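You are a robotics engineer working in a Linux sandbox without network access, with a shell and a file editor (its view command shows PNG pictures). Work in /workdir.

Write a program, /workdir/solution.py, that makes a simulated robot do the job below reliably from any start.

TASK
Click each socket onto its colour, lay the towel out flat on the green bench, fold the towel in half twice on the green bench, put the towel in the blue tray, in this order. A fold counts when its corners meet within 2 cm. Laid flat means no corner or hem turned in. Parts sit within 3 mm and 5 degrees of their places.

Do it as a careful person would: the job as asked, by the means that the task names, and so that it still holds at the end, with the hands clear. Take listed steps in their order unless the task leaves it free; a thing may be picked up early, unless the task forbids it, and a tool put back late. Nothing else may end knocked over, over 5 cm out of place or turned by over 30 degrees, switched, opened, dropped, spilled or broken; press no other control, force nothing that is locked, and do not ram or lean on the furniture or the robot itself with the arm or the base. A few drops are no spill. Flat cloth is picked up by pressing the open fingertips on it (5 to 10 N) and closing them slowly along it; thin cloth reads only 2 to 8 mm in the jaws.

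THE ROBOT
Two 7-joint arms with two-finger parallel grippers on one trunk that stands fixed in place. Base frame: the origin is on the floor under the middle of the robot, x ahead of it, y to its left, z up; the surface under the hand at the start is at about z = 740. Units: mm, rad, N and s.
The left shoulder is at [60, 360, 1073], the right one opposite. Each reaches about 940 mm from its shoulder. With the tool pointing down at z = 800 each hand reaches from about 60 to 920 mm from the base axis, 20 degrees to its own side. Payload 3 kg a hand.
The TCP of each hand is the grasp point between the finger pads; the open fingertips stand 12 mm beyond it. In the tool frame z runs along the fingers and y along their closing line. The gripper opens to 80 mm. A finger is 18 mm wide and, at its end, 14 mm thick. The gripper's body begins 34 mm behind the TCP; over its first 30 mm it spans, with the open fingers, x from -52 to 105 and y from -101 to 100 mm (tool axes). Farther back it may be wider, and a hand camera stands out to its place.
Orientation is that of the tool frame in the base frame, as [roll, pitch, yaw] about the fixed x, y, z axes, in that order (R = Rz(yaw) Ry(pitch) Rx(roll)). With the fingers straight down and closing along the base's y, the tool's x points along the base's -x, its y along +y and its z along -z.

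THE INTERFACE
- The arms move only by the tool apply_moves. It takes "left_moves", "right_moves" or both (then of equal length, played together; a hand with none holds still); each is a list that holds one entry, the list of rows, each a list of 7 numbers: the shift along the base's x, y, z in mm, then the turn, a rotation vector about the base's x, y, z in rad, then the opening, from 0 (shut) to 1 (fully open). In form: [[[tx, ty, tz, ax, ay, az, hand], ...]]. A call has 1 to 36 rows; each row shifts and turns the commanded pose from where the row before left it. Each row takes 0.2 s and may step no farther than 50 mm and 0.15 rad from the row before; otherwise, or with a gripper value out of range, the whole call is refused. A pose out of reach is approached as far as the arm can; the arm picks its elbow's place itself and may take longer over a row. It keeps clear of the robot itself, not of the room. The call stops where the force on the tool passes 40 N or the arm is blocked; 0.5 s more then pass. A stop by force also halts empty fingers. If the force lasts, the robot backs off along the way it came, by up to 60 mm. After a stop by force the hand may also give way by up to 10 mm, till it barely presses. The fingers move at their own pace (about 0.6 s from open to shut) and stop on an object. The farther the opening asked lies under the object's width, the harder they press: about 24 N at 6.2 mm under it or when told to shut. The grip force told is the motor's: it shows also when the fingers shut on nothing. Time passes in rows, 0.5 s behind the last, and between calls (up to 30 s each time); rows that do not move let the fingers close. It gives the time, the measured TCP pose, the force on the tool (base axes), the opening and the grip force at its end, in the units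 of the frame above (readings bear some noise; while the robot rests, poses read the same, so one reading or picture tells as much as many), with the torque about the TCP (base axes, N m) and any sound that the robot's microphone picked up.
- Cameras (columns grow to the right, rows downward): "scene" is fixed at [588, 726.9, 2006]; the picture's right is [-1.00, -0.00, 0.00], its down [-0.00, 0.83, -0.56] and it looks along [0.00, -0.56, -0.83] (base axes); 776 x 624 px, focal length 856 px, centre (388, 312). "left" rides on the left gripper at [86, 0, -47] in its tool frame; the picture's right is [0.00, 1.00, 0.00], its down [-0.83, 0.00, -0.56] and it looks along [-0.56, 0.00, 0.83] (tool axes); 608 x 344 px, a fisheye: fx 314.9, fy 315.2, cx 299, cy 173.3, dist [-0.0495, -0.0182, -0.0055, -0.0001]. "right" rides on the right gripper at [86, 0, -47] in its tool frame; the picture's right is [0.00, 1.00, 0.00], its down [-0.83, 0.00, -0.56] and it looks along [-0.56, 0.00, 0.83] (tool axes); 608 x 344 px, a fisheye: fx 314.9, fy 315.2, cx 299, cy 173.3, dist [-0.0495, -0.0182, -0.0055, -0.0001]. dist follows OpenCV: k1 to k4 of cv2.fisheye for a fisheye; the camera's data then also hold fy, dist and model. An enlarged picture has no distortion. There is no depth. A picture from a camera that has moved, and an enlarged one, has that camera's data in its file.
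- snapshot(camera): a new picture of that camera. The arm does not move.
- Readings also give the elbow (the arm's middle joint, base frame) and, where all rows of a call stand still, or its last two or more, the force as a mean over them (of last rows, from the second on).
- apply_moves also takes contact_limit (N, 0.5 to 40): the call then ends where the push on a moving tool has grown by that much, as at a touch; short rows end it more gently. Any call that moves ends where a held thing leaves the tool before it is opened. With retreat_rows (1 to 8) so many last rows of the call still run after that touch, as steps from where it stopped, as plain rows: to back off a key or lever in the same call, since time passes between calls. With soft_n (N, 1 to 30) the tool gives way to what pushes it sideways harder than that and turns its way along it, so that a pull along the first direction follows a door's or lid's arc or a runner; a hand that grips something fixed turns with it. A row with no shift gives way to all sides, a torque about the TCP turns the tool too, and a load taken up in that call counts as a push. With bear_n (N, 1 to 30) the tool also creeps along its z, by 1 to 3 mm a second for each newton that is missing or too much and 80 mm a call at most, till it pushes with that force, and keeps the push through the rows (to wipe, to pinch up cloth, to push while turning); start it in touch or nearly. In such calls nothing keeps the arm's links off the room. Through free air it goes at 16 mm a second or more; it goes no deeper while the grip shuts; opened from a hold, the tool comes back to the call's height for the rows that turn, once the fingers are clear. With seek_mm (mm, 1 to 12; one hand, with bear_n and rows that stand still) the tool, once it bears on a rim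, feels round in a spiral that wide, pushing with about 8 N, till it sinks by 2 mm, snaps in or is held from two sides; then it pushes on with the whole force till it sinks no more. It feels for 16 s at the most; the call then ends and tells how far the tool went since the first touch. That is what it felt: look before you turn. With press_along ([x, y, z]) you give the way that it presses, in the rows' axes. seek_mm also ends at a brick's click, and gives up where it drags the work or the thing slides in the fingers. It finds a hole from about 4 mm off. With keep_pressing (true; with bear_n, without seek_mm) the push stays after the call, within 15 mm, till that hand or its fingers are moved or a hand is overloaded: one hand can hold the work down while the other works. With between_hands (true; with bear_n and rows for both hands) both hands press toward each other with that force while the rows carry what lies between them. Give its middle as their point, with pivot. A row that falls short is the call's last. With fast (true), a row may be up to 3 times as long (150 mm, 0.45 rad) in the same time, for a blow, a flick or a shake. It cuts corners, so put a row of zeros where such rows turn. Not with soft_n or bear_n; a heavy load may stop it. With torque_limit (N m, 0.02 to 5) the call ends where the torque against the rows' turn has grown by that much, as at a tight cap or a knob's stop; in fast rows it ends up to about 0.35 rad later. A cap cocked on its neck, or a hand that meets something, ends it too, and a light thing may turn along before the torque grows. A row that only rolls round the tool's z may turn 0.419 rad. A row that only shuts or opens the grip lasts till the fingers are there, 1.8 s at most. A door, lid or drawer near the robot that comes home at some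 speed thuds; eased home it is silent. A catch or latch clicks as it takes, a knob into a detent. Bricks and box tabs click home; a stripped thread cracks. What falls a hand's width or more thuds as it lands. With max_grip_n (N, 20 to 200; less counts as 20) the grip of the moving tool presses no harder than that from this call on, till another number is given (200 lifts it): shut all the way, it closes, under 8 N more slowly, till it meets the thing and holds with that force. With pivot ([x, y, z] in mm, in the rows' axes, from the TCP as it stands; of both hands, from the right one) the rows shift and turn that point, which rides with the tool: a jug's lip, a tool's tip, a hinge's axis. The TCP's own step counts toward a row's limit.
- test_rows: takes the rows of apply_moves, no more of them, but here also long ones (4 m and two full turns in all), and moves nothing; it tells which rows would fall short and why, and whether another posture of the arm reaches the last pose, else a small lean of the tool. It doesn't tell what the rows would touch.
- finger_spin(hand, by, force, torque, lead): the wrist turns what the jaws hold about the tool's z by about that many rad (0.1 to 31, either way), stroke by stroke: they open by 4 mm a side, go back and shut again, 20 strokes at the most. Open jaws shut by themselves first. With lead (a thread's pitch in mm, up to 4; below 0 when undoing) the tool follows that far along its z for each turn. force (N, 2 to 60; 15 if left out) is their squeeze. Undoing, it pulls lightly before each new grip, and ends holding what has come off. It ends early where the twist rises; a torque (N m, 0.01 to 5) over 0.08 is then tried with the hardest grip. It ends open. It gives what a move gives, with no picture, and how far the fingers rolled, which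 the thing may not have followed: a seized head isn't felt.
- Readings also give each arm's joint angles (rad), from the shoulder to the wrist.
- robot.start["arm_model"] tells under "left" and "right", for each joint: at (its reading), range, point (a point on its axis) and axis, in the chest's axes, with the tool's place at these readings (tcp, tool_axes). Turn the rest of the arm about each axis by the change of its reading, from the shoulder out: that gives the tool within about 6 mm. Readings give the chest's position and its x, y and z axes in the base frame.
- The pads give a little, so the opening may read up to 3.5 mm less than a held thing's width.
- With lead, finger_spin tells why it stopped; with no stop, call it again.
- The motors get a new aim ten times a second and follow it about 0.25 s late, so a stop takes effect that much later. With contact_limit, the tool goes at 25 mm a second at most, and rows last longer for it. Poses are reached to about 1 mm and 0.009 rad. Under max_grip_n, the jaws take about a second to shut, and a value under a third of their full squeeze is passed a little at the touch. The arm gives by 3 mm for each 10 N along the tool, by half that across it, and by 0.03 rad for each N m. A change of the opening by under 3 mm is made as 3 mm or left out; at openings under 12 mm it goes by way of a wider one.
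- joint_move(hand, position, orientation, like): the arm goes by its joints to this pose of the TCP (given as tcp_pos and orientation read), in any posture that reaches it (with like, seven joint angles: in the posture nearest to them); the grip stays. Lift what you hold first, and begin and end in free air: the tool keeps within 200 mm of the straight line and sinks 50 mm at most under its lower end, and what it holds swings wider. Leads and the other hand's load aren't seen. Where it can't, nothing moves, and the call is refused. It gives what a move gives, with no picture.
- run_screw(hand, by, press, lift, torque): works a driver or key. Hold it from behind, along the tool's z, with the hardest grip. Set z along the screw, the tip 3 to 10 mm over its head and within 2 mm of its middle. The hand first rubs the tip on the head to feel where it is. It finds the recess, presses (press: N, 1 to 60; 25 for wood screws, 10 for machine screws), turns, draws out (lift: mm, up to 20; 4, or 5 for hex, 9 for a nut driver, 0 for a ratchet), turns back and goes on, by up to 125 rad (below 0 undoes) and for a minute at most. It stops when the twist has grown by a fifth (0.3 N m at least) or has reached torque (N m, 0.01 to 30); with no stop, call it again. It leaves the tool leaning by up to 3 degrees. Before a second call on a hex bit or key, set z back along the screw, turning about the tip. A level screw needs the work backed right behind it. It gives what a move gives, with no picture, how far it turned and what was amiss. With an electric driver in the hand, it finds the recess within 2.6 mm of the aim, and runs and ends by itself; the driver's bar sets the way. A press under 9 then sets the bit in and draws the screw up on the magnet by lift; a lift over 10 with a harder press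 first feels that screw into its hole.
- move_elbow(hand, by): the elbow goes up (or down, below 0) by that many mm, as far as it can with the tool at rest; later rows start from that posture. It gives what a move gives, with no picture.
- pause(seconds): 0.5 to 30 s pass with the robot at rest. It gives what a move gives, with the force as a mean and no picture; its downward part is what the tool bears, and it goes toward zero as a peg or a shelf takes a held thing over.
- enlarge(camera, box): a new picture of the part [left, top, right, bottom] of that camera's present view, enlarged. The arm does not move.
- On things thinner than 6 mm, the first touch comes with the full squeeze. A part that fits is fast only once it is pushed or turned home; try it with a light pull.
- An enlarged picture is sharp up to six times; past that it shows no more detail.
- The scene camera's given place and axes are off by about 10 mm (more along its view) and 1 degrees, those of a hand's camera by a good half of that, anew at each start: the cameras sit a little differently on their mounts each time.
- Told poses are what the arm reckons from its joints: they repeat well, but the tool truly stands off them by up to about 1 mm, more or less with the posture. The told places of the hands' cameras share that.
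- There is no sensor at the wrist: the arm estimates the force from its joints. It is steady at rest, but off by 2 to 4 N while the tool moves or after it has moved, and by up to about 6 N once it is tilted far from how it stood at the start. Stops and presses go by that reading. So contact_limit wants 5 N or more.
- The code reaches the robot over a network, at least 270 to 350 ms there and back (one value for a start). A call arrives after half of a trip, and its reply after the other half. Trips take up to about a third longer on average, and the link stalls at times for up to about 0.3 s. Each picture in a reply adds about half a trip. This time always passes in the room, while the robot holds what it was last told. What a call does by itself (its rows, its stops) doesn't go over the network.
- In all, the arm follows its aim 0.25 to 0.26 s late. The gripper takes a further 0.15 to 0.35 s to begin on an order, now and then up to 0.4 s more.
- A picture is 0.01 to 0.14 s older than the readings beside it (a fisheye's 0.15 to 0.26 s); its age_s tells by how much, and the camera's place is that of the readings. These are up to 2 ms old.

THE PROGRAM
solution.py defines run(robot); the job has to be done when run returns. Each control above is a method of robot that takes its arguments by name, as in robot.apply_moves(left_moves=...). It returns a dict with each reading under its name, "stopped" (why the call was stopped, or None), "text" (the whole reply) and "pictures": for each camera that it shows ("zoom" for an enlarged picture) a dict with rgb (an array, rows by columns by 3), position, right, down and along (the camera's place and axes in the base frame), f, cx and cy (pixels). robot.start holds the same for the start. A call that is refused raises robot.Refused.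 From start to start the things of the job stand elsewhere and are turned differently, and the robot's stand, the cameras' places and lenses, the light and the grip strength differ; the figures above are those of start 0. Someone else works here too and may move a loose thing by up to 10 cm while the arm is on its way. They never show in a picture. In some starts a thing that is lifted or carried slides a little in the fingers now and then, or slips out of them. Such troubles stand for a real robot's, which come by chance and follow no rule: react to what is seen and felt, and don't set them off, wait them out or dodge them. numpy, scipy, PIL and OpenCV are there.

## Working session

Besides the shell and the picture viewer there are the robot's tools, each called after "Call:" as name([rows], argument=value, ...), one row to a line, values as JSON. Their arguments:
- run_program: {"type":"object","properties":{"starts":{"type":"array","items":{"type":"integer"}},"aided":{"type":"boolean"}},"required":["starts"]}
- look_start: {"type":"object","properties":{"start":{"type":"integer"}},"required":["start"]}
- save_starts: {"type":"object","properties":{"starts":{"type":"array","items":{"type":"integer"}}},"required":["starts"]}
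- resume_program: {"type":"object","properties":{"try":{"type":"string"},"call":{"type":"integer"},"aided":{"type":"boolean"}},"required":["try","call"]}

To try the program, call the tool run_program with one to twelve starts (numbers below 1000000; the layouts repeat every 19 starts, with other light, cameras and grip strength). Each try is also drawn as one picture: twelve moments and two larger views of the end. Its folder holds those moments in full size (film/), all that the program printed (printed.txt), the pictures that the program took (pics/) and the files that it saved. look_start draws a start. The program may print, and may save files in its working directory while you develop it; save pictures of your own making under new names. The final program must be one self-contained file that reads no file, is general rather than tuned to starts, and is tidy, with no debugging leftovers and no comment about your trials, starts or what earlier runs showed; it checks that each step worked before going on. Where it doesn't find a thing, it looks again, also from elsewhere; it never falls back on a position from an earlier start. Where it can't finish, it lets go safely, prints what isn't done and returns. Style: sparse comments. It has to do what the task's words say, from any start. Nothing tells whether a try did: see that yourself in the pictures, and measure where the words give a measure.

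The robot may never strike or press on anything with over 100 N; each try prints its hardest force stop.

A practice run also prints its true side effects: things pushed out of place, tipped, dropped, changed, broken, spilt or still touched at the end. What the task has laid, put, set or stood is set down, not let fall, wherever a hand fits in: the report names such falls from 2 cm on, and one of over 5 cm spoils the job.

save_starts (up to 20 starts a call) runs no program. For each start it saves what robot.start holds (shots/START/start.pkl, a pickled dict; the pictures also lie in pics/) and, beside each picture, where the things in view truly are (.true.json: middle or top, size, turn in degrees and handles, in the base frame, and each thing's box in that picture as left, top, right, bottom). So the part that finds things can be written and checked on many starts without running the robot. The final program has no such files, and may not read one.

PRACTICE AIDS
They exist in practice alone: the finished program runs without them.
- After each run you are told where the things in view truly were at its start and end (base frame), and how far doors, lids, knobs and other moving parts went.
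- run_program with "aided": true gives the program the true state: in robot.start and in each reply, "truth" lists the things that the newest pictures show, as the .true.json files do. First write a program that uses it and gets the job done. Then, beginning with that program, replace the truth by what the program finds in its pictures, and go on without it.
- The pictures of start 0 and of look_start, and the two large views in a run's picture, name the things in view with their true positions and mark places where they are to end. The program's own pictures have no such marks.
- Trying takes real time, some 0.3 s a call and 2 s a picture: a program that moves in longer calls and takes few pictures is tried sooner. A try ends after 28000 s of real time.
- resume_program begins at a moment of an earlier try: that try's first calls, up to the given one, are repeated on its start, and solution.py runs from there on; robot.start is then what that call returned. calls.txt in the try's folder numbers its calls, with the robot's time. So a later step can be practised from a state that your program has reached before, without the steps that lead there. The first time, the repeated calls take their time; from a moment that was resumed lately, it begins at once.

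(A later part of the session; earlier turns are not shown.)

```bash
cd /workdir; cat dev/xt.py dev/x27.py; echo ------; cat dev/hooks.py; echo -----; cat dev/st408.py dev/p.py dev/x33.py; cat dev/br.py dev/pk.py
```

```text
def towel_truth(job):
    t=[t for t in (job.arms.robot.truth or []) if t['name']=='towel']
    return t[0] if t else None
def truth(job,towel=None):
    t=towel_truth(job)
    if not t: return ''
    C=np.array(t['own_corners']); D=np.linalg.norm(C[:,None]-C,axis=2)
    return 'open %.2f z %s d %s'%(t['lies_open'],(C[:,2]-740).astype(int).tolist(),[int(D[i,j]) for i,j in ((0,1),(1,2),(2,3),(3,0),(0,2),(1,3))])
def label(job,tip):
    t=towel_truth(job)
    if not t: return ''
    d=np.linalg.norm(np.array(t['own_corners'])[:,:2]-tip.xy,axis=1); return '%d:%d'%(d.argmin(),d.min())
STYLES=((15,15,1.571,40),(13,13,-0.785,44))
def STYLE(job,towel):
    return STYLES[int(job.variant%2)] if towel.share>0.45 else STYLES[1]
HARD_CAP=1000; CAP=820
class TimeUp(Exception): pass
_spread=TowelJob.spread
def _spread2(self,*a):
    if self.arms.now['clock']>CAP: raise TimeUp
    return _spread(self,*a)
TowelJob.spread=_spread2
def run(robot):
    global ARCH_TRIES,SPINE_PINCH
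    k=int(round(robot.start['left_tcp_pos'][0]*10))
    ARCH_TRIES,SPINE_PINCH=((6,2),(2,5))[k&1],(56,70)[k>>1&1]; note('VARIANT',ARCH_TRIES,SPINE_PINCH)
    arms=Arms(robot); sj=SocketJob(arms); sj.calibrate()
    job=TowelJob(arms,sj.rail,sj.board)
    try: job.run()
    except Trouble as e: note('FAILED',e)
    except TimeUp: note('TIME UP'); return
    arms.look('scene',at(job.tray.place.middle,BENCH),250); note('END',truth(job))
------


# ======== development hooks
import pickle as _pk, time as _time, traceback as _tb
_LOG = open('log.txt', 'w'); _N = [0, 0]; _T0 = _time.time()
def _fmt(x):
    if isinstance(x, np.ndarray): return str(np.round(x.astype(float), 2 if np.abs(x).max(initial=0) < 4 else 1).tolist()).replace(' ', '')
    if isinstance(x, (float, np.floating)): return '%.2f' % x
    if isinstance(x, (list, tuple)): return '(' + ' '.join(_fmt(y) for y in x) + ')'
    return str(x)
def note(*a): print(*[_fmt(x) for x in a], file=_LOG, flush=True)
class _Spy:
    def __init__(s, r): s._r = r; s.start = r.start; s.Refused = r.Refused; s.truth = r.start.get('truth'); s.pic = None
    def __getattr__(s, name):
        def call(**kw):
            out = getattr(s._r, name)(**kw); _N[0] += 1
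            if out.get('clock',0)>globals().get('HARD_CAP',1e9): raise KeyboardInterrupt('HARD CAP')
            if out.get('truth'): s.truth = out['truth']
            if name == 'enlarge': s.pic = out['pictures']['zoom']
            elif name == 'test_rows': note('  #%d test' % _N[0], out['text'][:260].replace('\n', ' '))
            else:
                hs = [h for h in HANDS if h + '_moves' in kw or kw.get('hand') == h] or HANDS
                note('  #%d t=%.0f' % (_N[0], out['clock']), name if name != 'apply_moves' else len(kw[hs[0] + '_moves'][0]), {k: v for k, v in kw.items() if 'moves' not in k} or '',
                     *[(h[0], np.array(out[h + '_tcp_pos']), np.round(out[h + '_wrist_force']).astype(int).tolist(), out[h + '_gripper_width'], round(out[h + '_grip_force'])) for h in hs],
                     (out['stopped'] or '')[:150], out.get('heard', '') or '',
                     *['| ' + l[:300] for l in out['text'].split('\n') if l.strip() and not l.startswith(('clock', 'left_', 'right_', 'chest', 'left joints', 'right joints', 'stopped', 'heard', 'truth'))][:3])
            return out
        return call
_look = Arms.look
def _look2(self, camera, point, radius):
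    import sys
    v = _look(self, camera, point, radius); _N[1] += 1; v.name = 'v%03d_%s' % (_N[1], sys._getframe(1).f_code.co_name.strip('<>'))
    pic = dict(self.robot.pic); pic['rgb'] = cv2.imencode('.png', pic['rgb'])[1]
    _pk.dump(dict(pic=pic, camera=camera, mount=self.mounts[camera].copy(), free=np.packbits(v.free > 0.5), truth=self.robot.truth,
                  now={k: x for k, x in self.now.items() if k not in ('pictures', 'arm_model')}), open(v.name + '.pkl', 'wb'))
    note('  #%d %s %s' % (_N[0], v.name, camera))
    return v
Arms.look = _look2
_run = run
def run(robot):
    try: _run(_Spy(robot))
    except KeyboardInterrupt: note('HARD CAP')
    except Exception: note(_tb.format_exc()); print(_tb.format_exc()[-400:])
    note('real time', _time.time() - _T0)
-----
STATES=[{'t': 297.0, 'm': {'left': [8.286332676265667, -2.404357526445202, -4.4113224925676775, -0.0011675569745880144, -0.003279383831493983, -6.78747074749021e-05], 'right': [-4.838205859342116, -3.3779827883249993, -11.276666848636474, -0.007424290404082263, 0.00035456223683931845, 0.004646282235885915]}, 'rail': ([515.0, 162.0], -90.0), 'board': ([515.0, 220.0], -90.0), 'b': [306.0, 126.0], 'tr': [([499.0, -427.0], -5.0), ([560.0, -519.0], 0.0)], 'name': '050_start408:127'}]
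def restore(robot):
    S=min(STATES,key=lambda S:abs(S['t']-robot.start['clock'])); note('RESUMED',S['name'],robot.start['clock'])
    robot.start=dict(robot.start); robot.start['pictures']=dict(robot.start.get('pictures') or {})
    for c in ('scene',)+HANDS:
        if c not in robot.start['pictures']: robot.start['pictures'][c]=robot._r.snapshot(camera=c)['pictures'][c]
    arms=Arms(robot); arms.mounts.update({k:np.array(v) for k,v in S['m'].items()})
    job=TowelJob(arms,Rail(np.array(S['rail'][0]+[766.]),rot([0,0,np.radians(S['rail'][1]+90)])),Rectangle(S['board'][0],np.radians(S['board'][1]+90),(170,90)))
    job.near_edge,job.left_limit=S['b']; job.variant=STATES.index(S); (a,u),(b,v)=S['tr']
    job.tray.place=Rectangle(b,np.radians(v),TRAY); job.tray.moved=job.tray.place.middle-a; job.tray.turned=np.radians(v-u)
    return arms,job

STUBS= {'050_start408:127': {'outline': [[322.9, -80.6], [323.3, -81.5], [324.0, -82.2], [324.7, -82.9], [325.5, -83.5], [326.3, -84.1], [327.1, -84.8], [327.8, -85.4], [328.6, -86.1], [329.3, -86.8], [330.0, -87.5], [330.8, -88.2], [331.5, -88.8], [332.3, -89.4], [333.1, -90.0], [333.9, -90.6], [334.7, -91.3], [335.4, -91.9], [336.1, -92.6], [336.8, -93.3], [337.5, -94.0], [338.2, -94.8], [339.0, -95.5], [339.7, -96.2], [340.4, -96.9], [341.1, -97.6], [341.8, -98.3], [342.5, -99.0], [343.2, -99.7], [343.9, -100.4], [344.7, -101.1], [345.4, -101.7], [346.2, -102.3], [347.0, -102.9], [347.8, -103.5], [348.6, -104.2], [349.3, -104.9], [350.0, -105.5], [350.8, -106.2], [351.5, -106.9], [352.2, -107.6], [353.0, -108.2], [353.8, -108.8], [354.6, -109.4], [355.4, -110.0], [356.1, -110.7], [356.9, -111.4], [357.6, -112.1], [358.3, -112.8], [359.1, -113.4], [359.8, -114.0], [360.6, -114.6], [361.4, -115.3], [362.2, -115.9], [363.0, -116.5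], [363.7, -117.2], [364.5, -117.9], [365.2, -118.5], [366.0, -119.2], [366.8, -119.8], [367.6, -120.4], [368.4, -121.0], [369.1, -121.6], [369.9, -122.3], [370.7, -122.9], [371.5, -123.5], [372.3, -124.1], [373.1, -124.6], [374.0, -125.2], [374.8, -125.8], [375.6, -126.3], [376.4, -126.9], [377.2, -127.6], [378.0, -128.2], [378.8, -128.7], [379.6, -129.3], [380.4, -129.9], [381.2, -130.6], [382.0, -131.2], [382.8, -131.7], [383.6, -132.3], [384.4, -132.9], [385.2, -133.6], [386.0, -134.2], [386.8, -134.7], [387.6, -135.3], [388.4, -135.9], [389.2, -136.6], [390.0, -137.2], [390.8, -137.7], [391.6, -138.3], [392.5, -138.9], [393.3, -139.4], [394.1, -140.0], [395.0, -140.5], [395.8, -141.1], [396.6, -141.6], [397.4, -142.2], [398.3, -142.7], [399.1, -143.3], [399.9, -143.9], [400.7, -144.5], [401.5, -145.1], [402.3, -145.7], [403.1, -146.3], [403.9, -146.9], [404.7, -147.5], [405.5, -148.1], [406.3, -148.7], [407.0, -149.4], [407.8, -150.0], [408.6, -150.6], [409.4, -151.2], [410.3, -151.7], [411.1, -152.3], [411.9, -152.9], [412.7, -153.4], [413.5, -154.1], [414.3, -154.7], [415.1, -155.3], [415.9, -155.8], [416.8, -156.4], [417.6, -156.9], [418.4, -157.5], [419.3, -158.1], [420.1, -158.6], [420.9, -159.2], [421.7, -159.7], [422.6, -160.3], [423.4, -160.9], [424.1, -161.5], [425.0, -162.1], [425.8, -162.7], [426.6, -163.3], [427.4, -163.8], [428.3, -164.4], [429.1, -165.0], [429.9, -165.6], [430.7, -166.2], [431.5, -166.8], [432.3, -167.4], [433.1, -167.9], [433.9, -168.5], [434.8, -169.0], [435.6, -169.6], [436.5, -170.1], [437.3, -170.6], [438.2, -171.1], [439.0, -171.7], [439.8, -172.3], [440.5, -173.0], [441.3, -173.6], [442.1, -174.2], [442.9, -174.8], [443.7, -175.4], [444.5, -176.0], [445.3, -176.6], [446.1, -177.2], [446.9, -177.8], [447.7, -178.4], [448.5, -179.0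], [449.3, -179.6], [450.1, -180.2], [450.9, -180.8], [451.7, -181.4], [452.6, -181.9], [453.4, -182.5], [454.2, -183.0], [455.1, -183.6], [455.9, -184.1], [456.7, -184.7], [457.6, -185.2], [458.4, -185.8], [459.2, -186.4], [460.1, -186.9], [460.9, -187.5], [461.7, -188.0], [462.5, -188.6], [463.4, -189.1], [464.2, -189.7], [465.0, -190.2], [465.9, -190.8], [466.7, -191.3], [467.5, -191.9], [468.4, -192.4], [469.3, -192.9], [470.1, -193.4], [471.0, -193.9], [471.8, -194.5], [472.7, -195.0], [473.5, -195.6], [474.3, -196.1], [475.1, -196.7], [475.9, -197.4], [476.7, -198.0], [477.5, -198.5], [478.3, -199.1], [479.2, -199.7], [480.0, -200.2], [480.8, -200.8], [481.7, -201.3], [482.5, -201.9], [483.3, -202.4], [484.2, -203.0], [485.0, -203.5], [485.8, -204.1], [486.7, -204.7], [487.5, -205.3], [488.3, -205.9], [489.1, -206.5], [489.9, -207.1], [490.7, -207.7], [491.5, -208.2], [492.3, -208.9], [493.1, -209.5], [493.9, -210.1], [494.7, -210.6], [495.5, -211.2], [496.3, -211.8], [497.2, -212.3], [498.0, -212.9], [498.8, -213.4], [499.7, -214.0], [500.5, -214.5], [501.3, -215.1], [502.2, -215.6], [503.0, -216.2], [503.8, -216.8], [504.6, -217.3], [505.5, -217.9], [506.3, -218.4], [507.1, -219.0], [507.9, -219.6], [508.7, -220.2], [509.5, -220.8], [510.3, -221.4], [511.1, -222.0], [511.9, -222.6], [512.7, -223.2], [513.5, -223.8], [514.3, -224.4], [515.1, -225.0], [516.0, -225.5], [516.8, -226.1], [517.6, -226.6], [518.5, -227.2], [519.3, -227.7], [520.1, -228.3], [521.0, -228.9], [521.8, -229.4], [522.6, -230.0], [523.5, -230.5], [524.3, -231.1], [525.1, -231.7], [525.9, -232.3], [526.7, -232.9], [527.5, -233.5], [528.3, -234.1], [529.1, -234.6], [530.0, -235.2], [530.8, -235.8], [531.6, -236.3], [532.4, -236.9], [533.2, -237.6], [534.0, -238.2], [534.8, -238.7], [535.6, -239.3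], [536.5, -239.9], [537.3, -240.4], [538.1, -241.0], [539.0, -241.5], [539.8, -242.1], [540.6, -242.6], [541.4, -243.2], [542.2, -243.8], [543.0, -244.4], [543.8, -245.0], [544.6, -245.6], [545.4, -246.2], [546.2, -246.8], [547.0, -247.4], [547.8, -248.0], [548.6, -248.6], [549.5, -249.2], [550.3, -249.7], [551.1, -250.3], [551.9, -250.8], [552.8, -251.4], [553.6, -252.0], [554.4, -252.5], [555.3, -253.1], [556.1, -253.6], [556.9, -254.2], [557.8, -254.7], [558.6, -255.3], [559.4, -255.9], [560.2, -256.5], [561.0, -257.1], [561.8, -257.7], [562.6, -258.3], [563.4, -258.9], [564.2, -259.5], [565.0, -260.1], [565.8, -260.7], [566.6, -261.3], [567.4, -261.9], [568.2, -262.5], [569.0, -263.1], [569.8, -263.7], [570.6, -264.3], [571.4, -264.9], [572.2, -265.5], [573.0, -266.1], [573.8, -266.7], [574.6, -267.3], [575.4, -267.9], [576.2, -268.5], [577.0, -269.1], [577.8, -269.7], [578.6, -270.3], [579.4, -270.8], [580.3, -271.4], [581.1, -271.9], [581.9, -272.5], [582.8, -273.1], [583.6, -273.6], [584.4, -274.2], [585.3, -274.7], [586.1, -275.3], [586.9, -275.8], [587.8, -276.4], [588.6, -276.9], [589.4, -277.5], [590.2, -278.1], [591.0, -278.7], [591.8, -279.3], [592.5, -280.0], [593.3, -280.6], [594.1, -281.2], [594.9, -281.8], [595.7, -282.4], [596.6, -282.9], [597.4, -283.5], [598.2, -284.1], [599.0, -284.7], [599.8, -285.3], [600.5, -286.0], [601.3, -286.6], [602.1, -287.2], [603.0, -287.7], [603.8, -288.2], [604.7, -288.8], [605.5, -289.3], [606.3, -289.9], [607.1, -290.6], [607.8, -291.2], [608.6, -291.9], [609.4, -292.5], [610.2, -293.0], [611.0, -293.6], [611.8, -294.3], [612.6, -294.9], [613.4, -295.5], [614.2, -296.0], [615.1, -296.6], [615.9, -297.1], [616.8, -297.6], [617.6, -298.1], [618.5, -298.6], [619.3, -299.1], [620.2, -299.7], [621.0, -300.2], [621.9, -300.7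], [622.8, -301.1], [623.8, -301.3], [624.8, -301.2], [625.8, -300.9], [626.7, -300.5], [627.5, -299.9], [628.3, -299.3], [629.0, -298.6], [629.7, -297.9], [630.3, -297.1], [631.0, -296.3], [631.5, -295.5], [632.2, -294.8], [632.8, -294.0], [633.5, -293.2], [634.1, -292.5], [634.7, -291.7], [635.3, -290.9], [635.9, -290.1], [636.5, -289.3], [637.2, -288.5], [637.8, -287.8], [638.5, -287.0], [639.0, -286.2], [639.6, -285.4], [640.2, -284.5], [640.7, -283.7], [641.3, -282.9], [641.8, -282.0], [642.4, -281.2], [643.0, -280.4], [643.5, -279.5], [644.1, -278.7], [644.6, -277.9], [645.2, -277.0], [645.7, -276.2], [646.3, -275.4], [646.8, -274.5], [647.4, -273.7], [647.9, -272.9], [648.5, -272.0], [649.1, -271.2], [649.6, -270.4], [650.2, -269.6], [650.7, -268.7], [651.3, -267.9], [651.9, -267.1], [652.5, -266.3], [653.1, -265.5], [653.7, -264.7], [654.3, -263.9], [654.9, -263.1], [655.5, -262.3], [656.1, -261.5], [656.7, -260.7], [657.3, -259.9], [657.8, -259.1], [658.4, -258.2], [658.9, -257.4], [659.5, -256.6], [660.1, -255.8], [660.7, -255.0], [661.3, -254.2], [661.9, -253.4], [662.5, -252.6], [663.1, -251.8], [663.7, -251.0], [664.3, -250.2], [664.9, -249.4], [665.5, -248.6], [666.0, -247.7], [666.6, -246.9], [667.2, -246.1], [667.8, -245.3], [668.4, -244.5], [669.0, -243.7], [669.6, -242.9], [670.1, -242.1], [670.7, -241.2], [671.3, -240.4], [671.8, -239.6], [672.4, -238.7], [673.0, -237.9], [673.6, -237.1], [674.2, -236.4], [674.8, -235.6], [675.4, -234.7], [675.9, -233.9], [676.5, -233.1], [677.0, -232.2], [677.6, -231.4], [678.1, -230.6], [678.7, -229.7], [679.3, -228.9], [679.8, -228.1], [680.4, -227.2], [680.9, -226.4], [681.5, -225.6], [682.0, -224.8], [682.6, -223.9], [683.2, -223.1], [683.7, -222.3], [684.3, -221.5], [685.0, -220.7], [685.5, -219.9], [686.1, -219.1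], [686.7, -218.3], [687.3, -217.4], [687.8, -216.6], [688.4, -215.8], [689.0, -215.0], [689.6, -214.2], [690.2, -213.4], [690.8, -212.6], [691.4, -211.8], [691.9, -210.9], [692.5, -210.1], [693.0, -209.3], [693.6, -208.4], [694.1, -207.6], [694.7, -206.8], [695.2, -205.9], [695.8, -205.1], [696.4, -204.3], [696.9, -203.4], [697.5, -202.6], [698.0, -201.8], [698.6, -200.9], [699.1, -200.1], [699.7, -199.3], [700.2, -198.4], [700.8, -197.6], [701.4, -196.8], [702.0, -196.0], [702.6, -195.2], [703.2, -194.4], [703.8, -193.6], [704.3, -192.8], [704.9, -191.9], [705.5, -191.1], [706.0, -190.3], [706.6, -189.5], [707.2, -188.7], [707.8, -187.9], [708.4, -187.1], [709.0, -186.3], [709.6, -185.5], [710.2, -184.7], [710.9, -183.9], [711.5, -183.2], [712.1, -182.4], [712.8, -181.6], [713.3, -180.8], [713.9, -180.0], [714.6, -179.2], [715.2, -178.4], [715.8, -177.6], [716.3, -176.8], [716.9, -176.0], [717.4, -175.1], [718.0, -174.3], [718.6, -173.5], [719.1, -172.6], [719.7, -171.8], [720.2, -171.0], [720.8, -170.1], [721.3, -169.3], [721.9, -168.5], [722.4, -167.6], [723.0, -166.8], [723.5, -166.0], [724.0, -165.1], [724.5, -164.2], [725.0, -163.3], [725.4, -162.5], [725.9, -161.6], [726.3, -160.6], [726.7, -159.7], [726.9, -158.7], [726.9, -157.7], [726.7, -156.8], [726.4, -155.8], [725.9, -155.0], [725.3, -154.1], [724.7, -153.3], [724.0, -152.6], [723.3, -151.9], [722.5, -151.3], [721.7, -150.7], [720.9, -150.1], [720.1, -149.5], [719.4, -148.8], [718.6, -148.2], [717.8, -147.5], [717.0, -146.9], [716.2, -146.3], [715.4, -145.7], [714.6, -145.1], [713.8, -144.5], [713.0, -143.9], [712.2, -143.4], [711.4, -142.8], [710.6, -142.2], [709.7, -141.7], [708.9, -141.1], [708.1, -140.5], [707.3, -139.9], [706.5, -139.3], [705.7, -138.7], [704.9, -138.1], [704.1, -137.5], [703.3, -136.9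], [702.5, -136.3], [701.7, -135.7], [700.9, -135.1], [700.1, -134.5], [699.3, -133.9], [698.5, -133.3], [697.7, -132.8], [696.8, -132.2], [696.0, -131.7], [695.1, -131.2], [694.3, -130.6], [693.5, -130.0], [692.8, -129.3], [692.0, -128.7], [691.2, -128.1], [690.4, -127.5], [689.6, -126.9], [688.7, -126.4], [687.9, -125.8], [687.1, -125.2], [686.3, -124.6], [685.5, -124.0], [684.7, -123.4], [683.9, -122.8], [683.1, -122.3], [682.2, -121.7], [681.4, -121.2], [680.6, -120.7], [679.7, -120.2], [678.8, -119.7], [678.0, -119.2], [677.1, -118.6], [676.3, -118.1], [675.5, -117.5], [674.6, -116.9], [673.8, -116.3], [673.1, -115.7], [672.3, -115.1], [671.4, -114.5], [670.6, -114.0], [669.8, -113.4], [669.0, -112.8], [668.1, -112.3], [667.3, -111.7], [666.5, -111.1], [665.7, -110.5], [664.9, -109.9], [664.1, -109.3], [663.3, -108.7], [662.6, -108.0], [661.8, -107.3], [661.1, -106.6], [660.4, -105.9], [659.7, -105.3], [658.9, -104.6], [658.1, -104.0], [657.3, -103.4], [656.5, -102.8], [655.7, -102.2], [655.0, -101.5], [654.2, -100.9], [653.4, -100.2], [652.6, -99.6], [651.8, -99.0], [651.1, -98.4], [650.3, -97.8], [649.5, -97.1], [648.8, -96.5], [648.0, -95.9], [647.2, -95.3], [646.4, -94.7], [645.6, -94.0], [644.8, -93.4], [644.1, -92.7], [643.3, -92.1], [642.5, -91.5], [641.7, -90.9], [640.9, -90.3], [640.2, -89.6], [639.5, -88.9], [638.7, -88.3], [638.0, -87.6], [637.3, -86.9], [636.5, -86.3], [635.7, -85.7], [634.8, -85.1], [634.0, -84.6], [633.2, -84.0], [632.4, -83.4], [631.6, -82.8], [630.8, -82.2], [630.0, -81.6], [629.2, -81.0], [628.3, -80.5], [627.5, -79.9], [626.7, -79.3], [625.9, -78.8], [625.0, -78.2], [624.2, -77.6], [623.4, -77.0], [622.6, -76.4], [621.8, -75.8], [621.0, -75.3], [620.1, -74.8], [619.2, -74.3], [618.4, -73.7], [617.6, -73.1], [616.8, -72.5], [616.0,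 -71.9], [615.2, -71.4], [614.4, -70.8], [613.5, -70.2], [612.7, -69.7], [611.9, -69.1], [611.1, -68.5], [610.3, -67.9], [609.5, -67.3], [608.7, -66.7], [607.8, -66.2], [606.9, -65.7], [606.1, -65.2], [605.2, -64.7], [604.4, -64.1], [603.6, -63.6], [602.7, -63.0], [601.9, -62.5], [601.1, -61.9], [600.3, -61.4], [599.4, -60.8], [598.6, -60.2], [597.9, -59.6], [597.0, -59.0], [596.2, -58.5], [595.3, -58.0], [594.4, -57.5], [593.6, -56.9], [592.8, -56.4], [591.9, -55.8], [591.1, -55.3], [590.3, -54.7], [589.4, -54.2], [588.6, -53.6], [587.8, -53.1], [586.9, -52.5], [586.1, -52.0], [585.2, -51.5], [584.4, -51.0], [583.5, -50.5], [582.6, -49.9], [581.8, -49.4], [581.0, -48.8], [580.1, -48.3], [579.3, -47.7], [578.5, -47.1], [577.8, -46.5], [577.0, -45.9], [576.1, -45.3], [575.3, -44.7], [574.5, -44.1], [573.8, -43.5], [572.9, -42.9], [572.1, -42.3], [571.3, -41.7], [570.5, -41.2], [569.6, -40.6], [568.8, -40.0], [568.0, -39.4], [567.2, -38.8], [566.4, -38.2], [565.6, -37.7], [564.8, -37.1], [564.0, -36.5], [563.1, -36.0], [562.3, -35.4], [561.5, -34.9], [560.6, -34.3], [559.8, -33.8], [558.9, -33.3], [558.0, -32.8], [557.2, -32.3], [556.3, -31.8], [555.5, -31.2], [554.6, -30.7], [553.8, -30.2], [552.9, -29.8], [552.0, -29.3], [551.1, -28.8], [550.2, -28.3], [549.4, -27.8], [548.5, -27.3], [547.7, -26.7], [546.8, -26.2], [546.0, -25.8], [545.1, -25.2], [544.3, -24.7], [543.4, -24.2], [542.6, -23.6], [541.8, -23.1], [540.9, -22.5], [540.1, -21.9], [539.3, -21.4], [538.4, -20.8], [537.6, -20.3], [536.8, -19.7], [536.0, -19.1], [535.1, -18.5], [534.4, -17.9], [533.6, -17.3], [532.8, -16.7], [532.0, -16.1], [531.2, -15.5], [530.4, -14.9], [529.6, -14.2], [528.9, -13.6], [528.1, -13.0], [527.3, -12.4], [526.5, -11.8], [525.7, -11.2], [524.9, -10.6], [524.1, -10.0], [523.3, -9.4], [522.5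, -8.8], [521.7, -8.1], [521.0, -7.5], [520.2, -6.8], [519.4, -6.2], [518.6, -5.6], [517.8, -5.0], [517.0, -4.4], [516.2, -3.8], [515.4, -3.2], [514.6, -2.6], [513.8, -2.1], [512.9, -1.5], [512.1, -0.9], [511.3, -0.4], [510.5, 0.2], [509.7, 0.8], [508.9, 1.4], [508.1, 2.0], [507.3, 2.6], [506.4, 3.2], [505.6, 3.7], [504.8, 4.3], [504.0, 4.9], [503.2, 5.4], [502.4, 6.1], [501.6, 6.6], [500.7, 7.2], [499.9, 7.7], [499.0, 8.2], [498.2, 8.7], [497.3, 9.3], [496.6, 9.9], [495.8, 10.5], [495.0, 11.1], [494.1, 11.7], [493.4, 12.3], [492.6, 13.0], [491.8, 13.6], [491.1, 14.3], [490.3, 14.9], [489.5, 15.5], [488.7, 16.1], [487.9, 16.7], [487.2, 17.4], [486.4, 18.1], [485.7, 18.7], [484.9, 19.4], [484.1, 20.0], [483.3, 20.6], [482.5, 21.2], [481.8, 21.8], [481.0, 22.5], [480.2, 23.1], [479.5, 23.7], [478.7, 24.3], [477.9, 24.9], [477.1, 25.6], [476.3, 26.2], [475.5, 26.9], [474.8, 27.5], [474.0, 28.1], [473.2, 28.7], [472.3, 29.2], [471.5, 29.8], [470.6, 30.3], [469.8, 30.8], [468.9, 31.2], [468.0, 31.7], [467.1, 32.2], [466.2, 32.7], [465.4, 33.2], [464.5, 33.7], [463.7, 34.3], [462.8, 34.8], [462.0, 35.3], [461.1, 35.8], [460.2, 36.3], [459.4, 36.8], [458.6, 37.4], [457.7, 38.0], [456.9, 38.5], [456.1, 39.1], [455.2, 39.6], [454.4, 40.2], [453.6, 40.7], [452.8, 41.3], [451.9, 41.8], [451.1, 42.4], [450.3, 43.0], [449.4, 43.5], [448.6, 44.1], [447.8, 44.7], [447.0, 45.3], [446.2, 45.9], [445.4, 46.5], [444.6, 47.1], [443.9, 47.8], [443.1, 48.4], [442.4, 49.1], [441.6, 49.8], [440.9, 50.4], [440.1, 51.0], [439.3, 51.6], [438.5, 52.2], [437.7, 52.9], [437.0, 53.5], [436.2, 54.2], [435.4, 54.8], [434.6, 55.4], [433.8, 56.0], [433.0, 56.6], [432.2, 57.2], [431.4, 57.8], [430.5, 58.3], [429.6, 58.7], [428.7, 58.9], [427.7, 58.9], [426.8, 58.5], [425.9, 58.0], [425.2, 57.4], [424.4, 56.7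], [423.7, 56.0], [423.0, 55.3], [422.3, 54.5], [421.7, 53.8], [421.0, 53.0], [420.4, 52.3], [419.8, 51.4], [419.2, 50.6], [418.6, 49.9], [418.0, 49.1], [417.4, 48.3], [416.8, 47.4], [416.3, 46.6], [415.7, 45.8], [415.1, 45.0], [414.6, 44.1], [413.9, 43.4], [413.3, 42.6], [412.6, 41.9], [411.9, 41.2], [411.2, 40.5], [410.5, 39.7], [409.8, 39.0], [409.1, 38.3], [408.4, 37.6], [407.8, 36.8], [407.2, 36.0], [406.6, 35.2], [406.0, 34.4], [405.3, 33.6], [404.6, 32.9], [403.9, 32.2], [403.3, 31.5], [402.6, 30.7], [401.9, 30.0], [401.3, 29.2], [400.7, 28.4], [400.1, 27.6], [399.5, 26.8], [398.8, 26.1], [398.1, 25.3], [397.5, 24.6], [396.8, 23.8], [396.2, 23.0], [395.6, 22.2], [395.0, 21.4], [394.4, 20.6], [393.8, 19.8], [393.2, 19.0], [392.6, 18.2], [392.0, 17.4], [391.4, 16.7], [390.7, 15.9], [390.1, 15.1], [389.5, 14.3], [388.9, 13.5], [388.3, 12.8], [387.6, 12.0], [387.0, 11.2], [386.3, 10.5], [385.7, 9.7], [385.1, 8.9], [384.6, 8.0], [384.0, 7.2], [383.4, 6.4], [382.9, 5.6], [382.3, 4.8], [381.6, 4.0], [381.0, 3.2], [380.3, 2.5], [379.7, 1.7], [379.1, 0.9], [378.5, 0.1], [377.9, -0.7], [377.3, -1.5], [376.7, -2.3], [376.1, -3.1], [375.5, -3.9], [374.9, -4.7], [374.2, -5.5], [373.6, -6.2], [373.0, -7.0], [372.4, -7.8], [371.8, -8.6], [371.2, -9.4], [370.6, -10.2], [370.0, -11.0], [369.4, -11.8], [368.8, -12.6], [368.2, -13.4], [367.6, -14.2], [367.0, -15.0], [366.4, -15.8], [365.8, -16.6], [365.2, -17.4], [364.5, -18.2], [363.9, -18.9], [363.2, -19.7], [362.6, -20.5], [362.0, -21.3], [361.4, -22.1], [360.8, -22.9], [360.2, -23.7], [359.6, -24.5], [359.0, -25.3], [358.5, -26.1], [357.9, -26.9], [357.3, -27.8], [356.8, -28.6], [356.2, -29.4], [355.5, -30.1], [354.9, -30.9], [354.2, -31.7], [353.6, -32.5], [353.0, -33.3], [352.4, -34.1], [351.8, -34.9], [351.2, -35.7], [350.6,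 -36.5], [350.0, -37.3], [349.4, -38.1], [348.8, -38.9], [348.2, -39.7], [347.6, -40.5], [347.0, -41.3], [346.4, -42.1], [345.8, -42.8], [345.1, -43.6], [344.5, -44.4], [343.9, -45.1], [343.3, -45.9], [342.7, -46.7], [342.0, -47.5], [341.4, -48.3], [340.7, -49.1], [340.1, -49.8], [339.5, -50.6], [338.9, -51.4], [338.4, -52.3], [337.8, -53.1], [337.2, -53.9], [336.7, -54.8], [336.1, -55.6], [335.6, -56.4], [335.0, -57.3], [334.5, -58.1], [333.9, -58.9], [333.4, -59.8], [332.9, -60.6], [332.4, -61.5], [332.0, -62.4], [331.5, -63.3], [331.1, -64.2], [330.6, -65.1], [330.2, -66.0], [329.7, -66.9], [329.3, -67.8], [328.8, -68.6], [328.2, -69.5], [327.7, -70.3], [327.2, -71.2], [326.7, -72.0], [326.2, -72.9], [325.7, -73.8], [325.1, -74.6], [324.6, -75.4], [324.1, -76.3], [323.6, -77.2], [323.2, -78.1], [322.9, -79.0], [322.8, -80.0]], 'normals': [[-0.7933, 0.6088], [-0.5778, -0.8162], [0.8169, -0.5768], [0.5804, 0.8143]], 'corners': [[425.6, 61.2], [314.7, -83.2], [626.3, -303.8], [730.5, -156.1]], 'middle': [524.8, -120.8], 'lengths': [182.1, 381.7, 180.8, 374.4]}}
< truncated lines 92-99 >
....4], [462.5, -43.0], [461.7, -43.5], [460.8, -44.0], [459.9, -44.5], [459.0, -44.9], [458.1, -45.4], [457.3, -45.8], [456.4, -46.3], [455.5, -46.7], [454.6, -47.2], [453.7, -47.6], [452.8, -48.1], [451.9, -48.5], [451.0, -49.0], [450.2, -49.6], [449.3, -50.1], [448.5, -50.7], [447.7, -51.2], [446.8, -51.8], [446.0, -52.3], [445.2, -52.9], [444.4, -53.5], [443.6, -54.1], [442.8, -54.8], [442.1, -55.4], [441.3, -56.0], [440.5, -56.6], [439.7, -57.2], [438.9, -57.8], [438.1, -58.4], [437.3, -59.0], [436.5, -59.6], [435.6, -60.1], [434.8, -60.6], [433.9, -61.1], [433.0, -61.7], [432.2, -62.2], [431.4, -62.8], [430.5, -63.3], [429.7, -63.9], [428.9, -64.4], [428.0, -64.9], [427.1, -65.4], [426.3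, -65.9], [425.4, -66.5], [424.6, -67.0], [423.8, -67.7], [423.0, -68.2], [422.2, -68.8], [421.3, -69.3], [420.5, -69.8], [419.7, -70.4], [418.9, -71.1], [418.3, -71.9], [418.0, -72.8], [417.8, -73.8], [417.8, -74.8], [417.8, -75.8], [417.8, -76.8], [417.9, -77.8], [418.2, -78.8]], 'normals': [[-0.5005, 0.8657], [-0.8548, -0.519], [0.4966, -0.868], [0.8689, 0.495]], 'corners': [[577.7, 23.6], [412.7, -71.8], [508.8, -230.0], [669.7, -137.9]], 'middle': [542.2, -103.7], 'lengths': [190.6, 185.1, 185.5, 185.9]} for k in STUBS}
P={'W':50,'in':55,'from':50,'N':3,'steps':(20,6,6,6,6,-25)}
HARD_CAP=2000
ORDER=[1,2,3,0]
def uv(job,tag,out,point):
    v=job.arms.look('scene',point,170)
    C=np.array(towel_truth(job)['own_corners'])[ORDER]; D=np.linalg.norm(C[:,None]-C,axis=2); Q=C[:,:2]-C[1:3,:2].mean(0)
    note(tag,v.name,C[1,:2],'u',(Q@-out).round().astype(int).tolist(),'v',(Q@across(out)).round().astype(int).tolist(),'z',(C[:,2]-740).astype(int).tolist(),'max %d'%D.max(),'w',job.arms.width('right'))
def run(robot):
    arms,job=restore(robot); packet=stub(job); k=packet.facing(SECOND_LAY); out=packet.normals[k]; place=job.tray.place
    mid=at(packet.middle,750); uv(job,'BENCH',out,mid); note(P); W=P['W']
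    axes = rot(at(P.get('tilt',0.04) * across(out), 0)) @ tool(heading(out) + np.pi / 2)
    station = {"right": (at(packet.on_side(k) - (W / 2 - 5) * out, TOUCH+2), axes)}
    job.hover(station,W); job.touch(station,W)
    def see():
        arms.look('right',arms.tcp('right'),60); arms.look('left',arms.tcp('right'),70)
    p,a=arms.viewpoint('left',at(packet.on_side(k)-20*out,755),heading(across(out))+np.pi,0,330)
    p=at(packet.on_side(k)-20*out+290*across(out),BENCH+45); 
    if P.get('left'): arms.go('left',(at(p,BENCH+200),tool(heading(across(out))+np.pi+P['left'],0),80),(p,))
    gaps=np.r_[[W]*5,np.arange(W-4,8,-4),[0]*4]
    creep=np.r_[0,0,-np.diff(np.maximum(gaps,6))[:-1]]/2
    arms.play({"right": [[*-c * out, 0, 0, 0, 0, gap / 80] for c, gap in zip(creep, gaps)]}, bear_n=P['N'])
    job.tighten(station); uv(job,'SCOOPED',out,mid); see()
    p=arms.tcp('right')
    arms.move({'right':(p+10*UP,)},step=5); uv(job,'LIFT',out,mid); see()
    arms.move({'right':(p+at(50*out,20),)},step=15); uv(job,'PULL',out,mid); see()
import sys,glob,re
for d in sorted(glob.glob('/workdir/runs/'+sys.argv[1])):
    out=[]; t=0
    for l in open(d+'/log.txt').read().split('\n'):
        m=re.search(r' t=(\d+)',l)
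        if m: t=int(m.group(1))
        w=l.split()
        if not w: continue
        if w[0]=='VARIANT': out.append(l[8:])
        elif w[0]=='STATE': out.append('[%s]'%w[1][1:])
        elif l.startswith('## spread'): out.append('S' if '1.00' not in l else 'N')
        elif l.startswith('## by one'): out.append('o')
        elif l.startswith('## sweep'): out.append('sweep%d'%float(w[-1]))
        elif l.startswith('## stretch'): out.append('str%d'%float(w[-1]))
        elif l.startswith('## drag'): out.append('drag')
        elif l.startswith('## fold'): out.append('F%s@%d'%(w[2],t) if w[2]=='1' else 'F2'); 
        elif l.startswith('## tow'): out.append('TOW')
        elif w[0]=='pinched' and out and any(x.startswith('F2') for x in out[-4:]) and not out[-1].startswith('['): out.append('p'+w[1].strip('()')[:-1])
        elif w[0] in('arch','spine','lifted'): out.append(w[0][0]+w[1][:-1])
        elif w[0]=='TROUBLE': out.append('!<'+l[8:40]+'>')
        elif w[0] in('MOVED','STRAYED','FAILED','TIME','HARD','Traceback','SOCKETS'): out.append(' '.join(w[:3]))
        elif l.startswith('IN TRAY'): out.append('TRAY')
        elif w[0]=='END': out.append('END@%d'%t)
    print(d.split('/')[-1][4:],' '.join(out)); 
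exec(open('/workdir/dev/ld.py').read())
import re
def one(run,n):
    return load(f'{run}/v{n:03d}_*')[0]
def corners(run,n): return np.array(tw(one(run,n))['own_corners'])
def offs(C,u,v):
    P=np.c_[C[:,:2]@u,C[:,:2]@v]; P-=P.mean(0); D=np.linalg.norm(C[:,None]-C,axis=2)
    return 'u %s v %s z %s max %d pairs %d'%(P[:,0].round().astype(int),P[:,1].round().astype(int),(C[:,2]-740).astype(int),D.max(),max(D[0,1],D[2,3],D[0,3],D[1,2]))
for d in sorted(glob.glob('/workdir/runs/'+sys.argv[1])):
    run=os.path.basename(d); L=open(d+'/log.txt').read().split('\n')
    last=0; flat=None; st=None
    for i,l in enumerate(L):
        m=re.search(r' v(\d+)_',l)
        if m: last=int(m.group(1))
        if l.startswith('## fold 1'): flat=last; st=None
        if l.startswith('## fold 2'):
            C0=corners(run,flat); C=corners(run,last); B=np.argsort(C0[:,0])[:2]; T=np.argsort(C0[:,0])[2:]
            B=B[np.argsort(C[B,0])]; T=T[np.argsort(C[T,0])]; st=1; pin=[]; strip=C
        if l.startswith('pinched') and st: pin.append(l[8:])
        if l.startswith('STATE') and st==1:
            st=None
            if len(pin)!=1 and len(sys.argv)<3: continue
            C=corners(run,last); order=[T[0],B[0],B[1],T[1]]
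            if C[T[0],2]+C[B[0],2]<0: pass
            P=towel_of([one(run,n) for n in range(last-3,last+1)]); k=P.facing(SECOND_LAY); u=-P.normals[k]; v=P.normals[(k+1)%4]
            print(run[9:],last,*pin,offs(C[order],u,v),P.lengths.round().astype(int),P.gaps.round().astype(int)); st=2
        if l.startswith('IN TRAY') and st==2:
            C=corners(run,last); P=Towel([one(run,last-1),one(run,last)],mid_of([one(run,last)]),z=CLOTH+5); k=P.facing([0,-1]); u=-P.normals[k]; v=P.normals[(k+1)%4]
            print('      tray',offs(C[order],u,v),P.lengths.round().astype(int),P.gaps.round().astype(int)); st=None
```

```bash
cd /workdir; ls runs | cut -c1-3 | uniq -c | tail -18 | tr '\n' ' '; echo; for r in 066 067 068 069 070; do python3 dev/br.py "${r}_*" | cut -c1-330; done
```

```text
      1 060       1 061       1 062       1 063       1 064       1 065       1 066       1 067      12 068       1 069       1 070       1 071       1 072       1 073       1 074       1 075       1 076       1 077 
start408 {'order': [1, 2, 3, 0], 'W': 78, 'lift': [(0, 8), (40, 15)], 'path': ((-250, 25), (-175, 66), (-80, 66), (10, 42), (40, 14)), 'looks': (1, 3, 4, 5)} /workdir/runs/066_start408 s8.4
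start408 {'order': [1, 2, 3, 0], 'W': 78, 'settle': 45, 'lift': [(0, 8), (10, 15)], 'path': ((-250, 25), (-175, 66), (-80, 66), (10, 42), (40, 14)), 'looks': (3,)} /workdir/runs/067_start408 s8.8 [.24] s9.4
start383 (6 2) 56 [.19] o [.35] S [.43] o [.35] S [.72] S [.00] sweep13 [.00] str362 [.01] F1@409 [.51] F2 p1.8 p2.8 p3.5 a4.5 [.27] !<the second fold is not neat> [.27] o [.32] S [.28] S [.28] o [.24] S [.79] S [.00] sweep19 sweep14 [.02] TIME UP
start409 (6 2) 70 [.44] o [.56] S [.94] N [.90] sweep30 [.01] N [.95] N [.90] sweep11 sweep28 !<a hand did not get through: out > [.90] sweep28 [.92] S [.93] S [.99] str362 [.01] F1@585 [.51] F2 p3.0 p6.2 a6.5 [.24] TOW s14.6 [.25] TOW s6.2 l6.2 TRAY END@826
start420 (2 5) 70 [.45] S [.82] S [.99] F1@212 [.51] F2 p4.1 a4.6 [.25] TOW s7.4 l7.2 TRAY END@358
start422 (2 5) 70 [.24] S [.58] S [.91] [.92] [.91] N [.99] str356 [.02] F1@300 [.52] F2 p3.2 p5.2 a5.2 [.25] TOW s19.3 [.24] !<the second fold is not neat> [.24] o [.28] S [.73] S [.82] S [.02] F1@741 [.52] F2 p2.9 p5.0 a6.8 [.25] TOW s17.5 [.23] !<the second fold is not neat> [.23] TIME UP
start423 (6 2) 70 [.20] S [.62] S [.97] N [.99] str353 [.03] F1@277 [.51] F2 p3.2 p4.2 a6.5 [.26] TOW s19.0 [.25] !<the second fold is not neat> [.25] o [.41] S [.80] S [.02] N [.00] sweep17 [.01] N [.01] str363 [.03] F1@800 [.52] F2 p2.7 p3.6 a5.7 [.25] TOW s13.7 [.23] !<the second fold is not neat> [.23] TIME UP
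start425 (6 2) 56 [.20] S [.57] S [.00] sweep12 [.01] N [.99] [.99] [.99] N [.01] N [.99] N [.92] N [.99] [.99] [.99] N [.99] N [.99] [.99] [.99] N [.99] sweep18 [.00] F1@803 [.51] F2 p2.2 p3.3 p3.4 a7.6 [.25] !<the second fold is not neat> [.25] TIME UP
start427 (2 5) 70 [.20] o [.50] S [.81] S [.99] N [.00] str361 [.02] F1@316 [.51] F2 p2.7 p5.3 a4.2 [.25] TOW s4.6 [.22] !<the second fold is not neat> [.22] o [.32] S [.27] S [.47] drag [.49] o [.42] S [.55] S [.99] [.99] [.99] TIME UP
start429 (6 2) 70 [.29] S [.57] S [.99] str355 [.99] N !<the towel slipped out of the fin> [.46] S [.91] N !<a hand did not get through: out > [.91] N !<a hand did not get through: out > [.91] S [.85] S [.99] N [.01] F1@540 [.51] F2 p2.9 p4.3 a6.5 [.25] TOW s6.8 l6.5 TRAY !<the towel does not lie neatly in> [.13] o [.26] S [.58]
start431 (6 2) 70 [.24] S [.55] S [.48] o [.48] S [.79] S [.00] str361 [.01] F1@410 [.51] F2 p2.9 p3.6 a6.5 [.26] TOW s6.3 l6.1 TRAY !<the towel does not lie neatly in> [.11] o [.21] S !<the fingers missed the towel> [.25] drag [.27] o [.29] S [.66] S [.00] str359 [.02] F1@863 [.51] F2 p2.7 p3.4 a4.6 [.26] TOW s7.1 l6.9 HARD CAP
start433 (6 2) 56 [.23] S [.64] S [.00] str361 [.02] F1@240 [.51] F2 p3.1 p12.1 p3.1 !<the fingers missed the towel> [.40] o [.31] S [.59] S [.99] sweep24 !<a hand did not get through: out > [.99] sweep24 [.97] N [.99] sweep25 [.99] sweep24 [.99] N [.00] sweep12 !<a hand did not get through: out > [.00] F1@734 [.51] F2 p3.1 p2.8
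start434 (2 5) 70 [.24] S [.47] S [.86] N [.01] str362 [.02] F1@322 [.51] F2 p1.5 p3.0 p3.3 !<the fingers missed the towel> [.44] o [.29] drag [.30] S [.90] S [.96] sweep47 [.01] F1@635 [.51] F2 p2.4 p3.3 p3.0 !<the fingers missed the towel> [.40] o [.30] TIME UP
start436 (2 5) 70 [.23] S [.45] S [.56] o [.38] S [.72] S [.01] F1@373 [.52] F2 p2.5 p9.7 p4.3 a5.4 [.25] TOW s8.6 l8.3 TRAY !<the towel does not lie neatly in> [.14] o [.27] S [.57] S [.54] o [.29] S [.60] TIME UPTraceback (most recent call last):
  File "/workdir/dev/br.py", line 4, in <module>
    for l in open(d+'/log.txt').read().split('\n'):
             ~~~~^^^^^^^^^^^^^^
FileNotFoundError: [Errno 2] No such file or directory: '/workdir/runs/069_start420/log.txt'
Traceback (most recent call last):
  File "/workdir/dev/br.py", line 4, in <module>
    for l in open(d+'/log.txt').read().split('\n'):
             ~~~~^^^^^^^^^^^^^^
FileNotFoundError: [Errno 2] No such file or directory: '/workdir/runs/070_start422/log.txt'
```

```bash
cd /workdir; for r in 066 067 068 069 070; do python3 dev/pk.py "${r}_*" all 2>&1 | cut -c1-200; done
```

```text
383 69 (1.80) (2.80) (3.50) u [  6   7   2 -15] v [ 14   7 -15  -6] z [1 1 1 1] max 31 pairs 31 [217 194 186 184] [ 4 27  8  2]
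409 86 (3.00) (6.20) u [  4   4   4 -12] v [ 1 -3 -1  3] z [11  8  2  1] max 19 pairs 19 [189 179 185 178] [4 2 4 1]
      tray u [-17   5   6   6] v [ 6 -6  0  0] z [13 13  7  5] max 25 pairs 25 [190 178 180 184] [4 6 3 4]
420 50 (4.10) u [ 10  10   5 -25] v [-1 -8 -4 12] z [4 3 1 1] max 40 pairs 37 [185 178 187 191] [8 8 4 1]
      tray u [ 3  3  0 -7] v [ 0 -4 -2  6] z [10  9  7  5] max 14 pairs 12 [197 176 173 180] [8 7 0 2]
422 66 (3.20) (5.20) u [  3   4   5 -13] v [ 1 -2 -5  5] z [5 3 1 1] max 20 pairs 20 [192 188 182 186] [5 3 7 2]
422 107 (2.90) (5.00) u [ 2  3  4 -9] v [-2  0 -2  3] z [10  5  3  1] max 14 pairs 14 [189 186 186 184] [4 3 6 3]
423 58 (3.20) (4.20) u [  5   8   1 -14] v [-2 -5  0  7] z [3 2 3 1] max 24 pairs 20 [198 183 183 188] [10  2  4  0]
423 111 (2.70) (3.60) u [  9  12   8 -29] v [  5   2   4 -12] z [3 1 1 1] max 43 pairs 41 [189 181 186 189] [5 3 5 2]
425 113 (2.20) (3.30) (3.40) u [-2 -5 13 -6] v [  7   6 -11  -2] z [2 1 3 1] max 25 pairs 25 [202 173 175 199] [16  8 13  5]
427 61 (2.70) (5.30) u [ 29  27  26 -82] v [ 23  22  25 -71] z [4 2 1 1] max 142 pairs 142 [187 180 187 192] [4 6 5 4]
429 83 (2.90) (4.30) u [-4  6  4 -6] v [ 1 -1 -2  2] z [ 8 11  1  1] max 16 pairs 10 [188 182 186 188] [5 4 4 4]
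      tray u [-16   6   6   5] v [ 4 -1 -2 -1] z [ 9 16  6  5] max 23 pairs 23 [170 179 183 192] [4 3 3 6]
431 65 (2.90) (3.60) u [  7   7  -3 -11] v [-1 -4 -1  7] z [2 1 2 1] max 21 pairs 19 [195 184 186 189] [10  4  6  2]
      tray u [ 3  2 -1 -3] v [ 0 -2 -1  4] z [10  9  7  5] max 8 pairs 8 [192 173 173 174] [6 6 6 3]
431 116 (2.70) (3.40) u [  2   6   3 -11] v [ 4  3 -7  1] z [9 7 2 1] max 17 pairs 16 [195 189 186 188] [ 5 11  5  6]
433 51 (3.10) (12.10) (3.10) u [ 158  159 -159 -158] v [-2  1 -2  3] z [14  1  1  8] max 337 pairs 337 [206 227 210 369] [50  4  4 46]
433 108 (3.10) (2.80) (3.40) u [-13 -10  31  -7] v [ 21  14 -36   1] z [8 1 1 1] max 71 pairs 64 [214 173 185 233] [56  9  7  1]
434 54 (1.50) (3.00) (3.30) u [ 173  176 -173 -176] v [ 0 -3  1  2] z [3 2 1 3] max 361 pairs 358 [196 282 195 376] [30  2  1 26]
434 86 (2.40) (3.30) (3.00) u [ 161  162 -162 -161] v [ 2  2 -4  0] z [13 11  5  8] max 336 pairs 336 [191 261 192 355] [28  5  2 33]
436 61 (2.50) (9.70) (4.30) u [  4   4   3 -11] v [-4 -2  0  5] z [6 5 3 2] max 17 pairs 17 [193 184 187 183] [4 4 6 4]
      tray u [-13   8   7  -1] v [ 1 -4  0  3] z [11 11  6  6] max 21 pairs 21 [190 181 181 180] [3 3 4 8]
Traceback (most recent call last):
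  File "/workdir/dev/pk.py", line 10, in <module>
    run=os.path.basename(d); L=open(d+'/log.txt').read().split('\n')
                               ~~~~^^^^^^^^^^^^^^
FileNotFoundError: [Errno 2] No such file or directory: '/workdir/runs/069_start420/log.txt'
Traceback (most recent call last):
  File "/workdir/dev/pk.py", line 10, in <module>
    run=os.path.basename(d); L=open(d+'/log.txt').read().split('\n')
                               ~~~~^^^^^^^^^^^^^^
FileNotFoundError: [Errno 2] No such file or directory: '/workdir/runs/070_start422/log.txt'
```

```bash
cd /workdir; sed -n 278,297p src/80_towel_job.py; cat dev/ed.py; cat dev/dry.py | head -50; grep -n "clock" src/*.py
```

```text
    def hem_grasps(self, hand, tip, run):
        """Poses that scoop up the hem beside a tip, each with the way out; a pinch would crease a corner for good."""
        xy, out = tip.beside(run)
        poses = (self.pressing(hand, xy - INSET * out, heading(out) + turn, PINCH + 8) for turn in (np.pi / 2, -np.pi / 2))
        return [(*pose, out) for pose in poses if pose]

    def plan_spread(self, towel, tips, beside):
        """How to take two tips, one to a hand: the stations from the pinch till it hangs, and the way along x that its top faces away from."""
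        line = tips["left"].xy - tips["right"].xy
        lay = 1 if (towel.middle - tips["right"].xy) @ across(line) > 0 else -1
        plans = []
        for grasps in product(*(self.hem_grasps(hand, tip, -lay * SIDE[hand] * beside) for hand, tip in tips.items())):
            middle, half = (grasps[0][0] + grasps[1][0]) / 2, (grasps[0][0] - grasps[1][0]) / 2
            swing, shrink = wrap(np.pi / 2 - heading(half)), max(norm(half) - 12, 105) / norm(half) - 1
            stations, strains = [{} for _ in range(7)], []
            for hand, (p, axes, out) in zip(HANDS, grasps):
                yaw = lean_and_yaw(hand, p, axes)[3]
                turn = swing + np.clip(wrap(heading([lay, 0]) - heading(out) - swing), -1.2, 1.2)
                final, strain = wrist_angle(hand, self.middle + [0, 150 * SIDE[hand]], yaw + turn)
                strains.append(strain + abs(final - yaw - turn))
def sub(f,a,b,n=1):
    f='/workdir/src/'+f; s=open(f).read(); assert s.count(a)>=1,(f,a); open(f,'w').write(s.replace(a,b) if n==0 else s.replace(a,b,n))
def between(f,a,b,new):
    f='/workdir/src/'+f; s=open(f).read(); i=s.index(a); j=s.index(b,i); open(f,'w').write(s[:i]+new+s[j:])
exec(open('/workdir/dev/mock.py').read())
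log=[]
def note(*a): log.append(a)
for n in map(int,sys.argv[1:] or range(19)):
    job=make_job(n); print('layout',n,job.middle,job.near_edge,round(job.left_limit),job.tray.place.middle)
    def survey(poly):
        def f():
            job.views_round0(job.middle,350); return painted(poly)
        return f
    for off,ang in (((0,0),0),((20,0),0.1),((-20,0),-0.1)):
      try:
        sq=Rectangle(job.middle+off,ang,[187,187]).outline(); T=painted(sq)
        log.clear(); job.spread(T,False); print('   ',[l[:2] for l in log if '##' in l[0]]) if log[0][1]!=-1 else 0; job.spread(painted(Rectangle(job.middle+off,ang,[100,187]).outline()),True); job.survey=survey(sq); job.survey(); log.clear()
        job.drag(T,np.array([80.,0]))
        for k in range(4):
            log.clear(); job.sweep(T,k)
            if not log: print('   no sweep',T.corners[k])
            log.clear(); job.stretch(T,k)
            if not log: print('   no stretch',T.normals[k])
            T.gaps[k]=55; log.clear(); job.sweep(T,k); T.gaps[k]=0
            if not log: print('   no big sweep',T.corners[k])
        job.survey=survey(Rectangle(np.array([max(job.near_edge+222,490),job.left_limit-240])+off,heading(FIRST_LAY)+ang/2,[93,187]).outline()); S=job.fold_once(T)
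        job.survey=survey(Rectangle(np.array([job.near_edge+215,job.middle[1]+40])+off,heading(SECOND_LAY),[93,93]).outline()); P=job.fold_again(S)
        job.put_in_tray(P)
      except Trouble as e: print('   TROUBLE',off,e,[l[0] for l in log][-1:]); job.let_go()
src/70_cloth.py:20:    """A closed outline, anticlockwise and smoothed, with a point to each mm."""
src/70_cloth.py:36:        """The outline's point so far anticlockwise from the tip, and the way out of the towel there."""
src/70_cloth.py:68:        """Fits four straight sides; side k runs anticlockwise from corner k to the next."""
```

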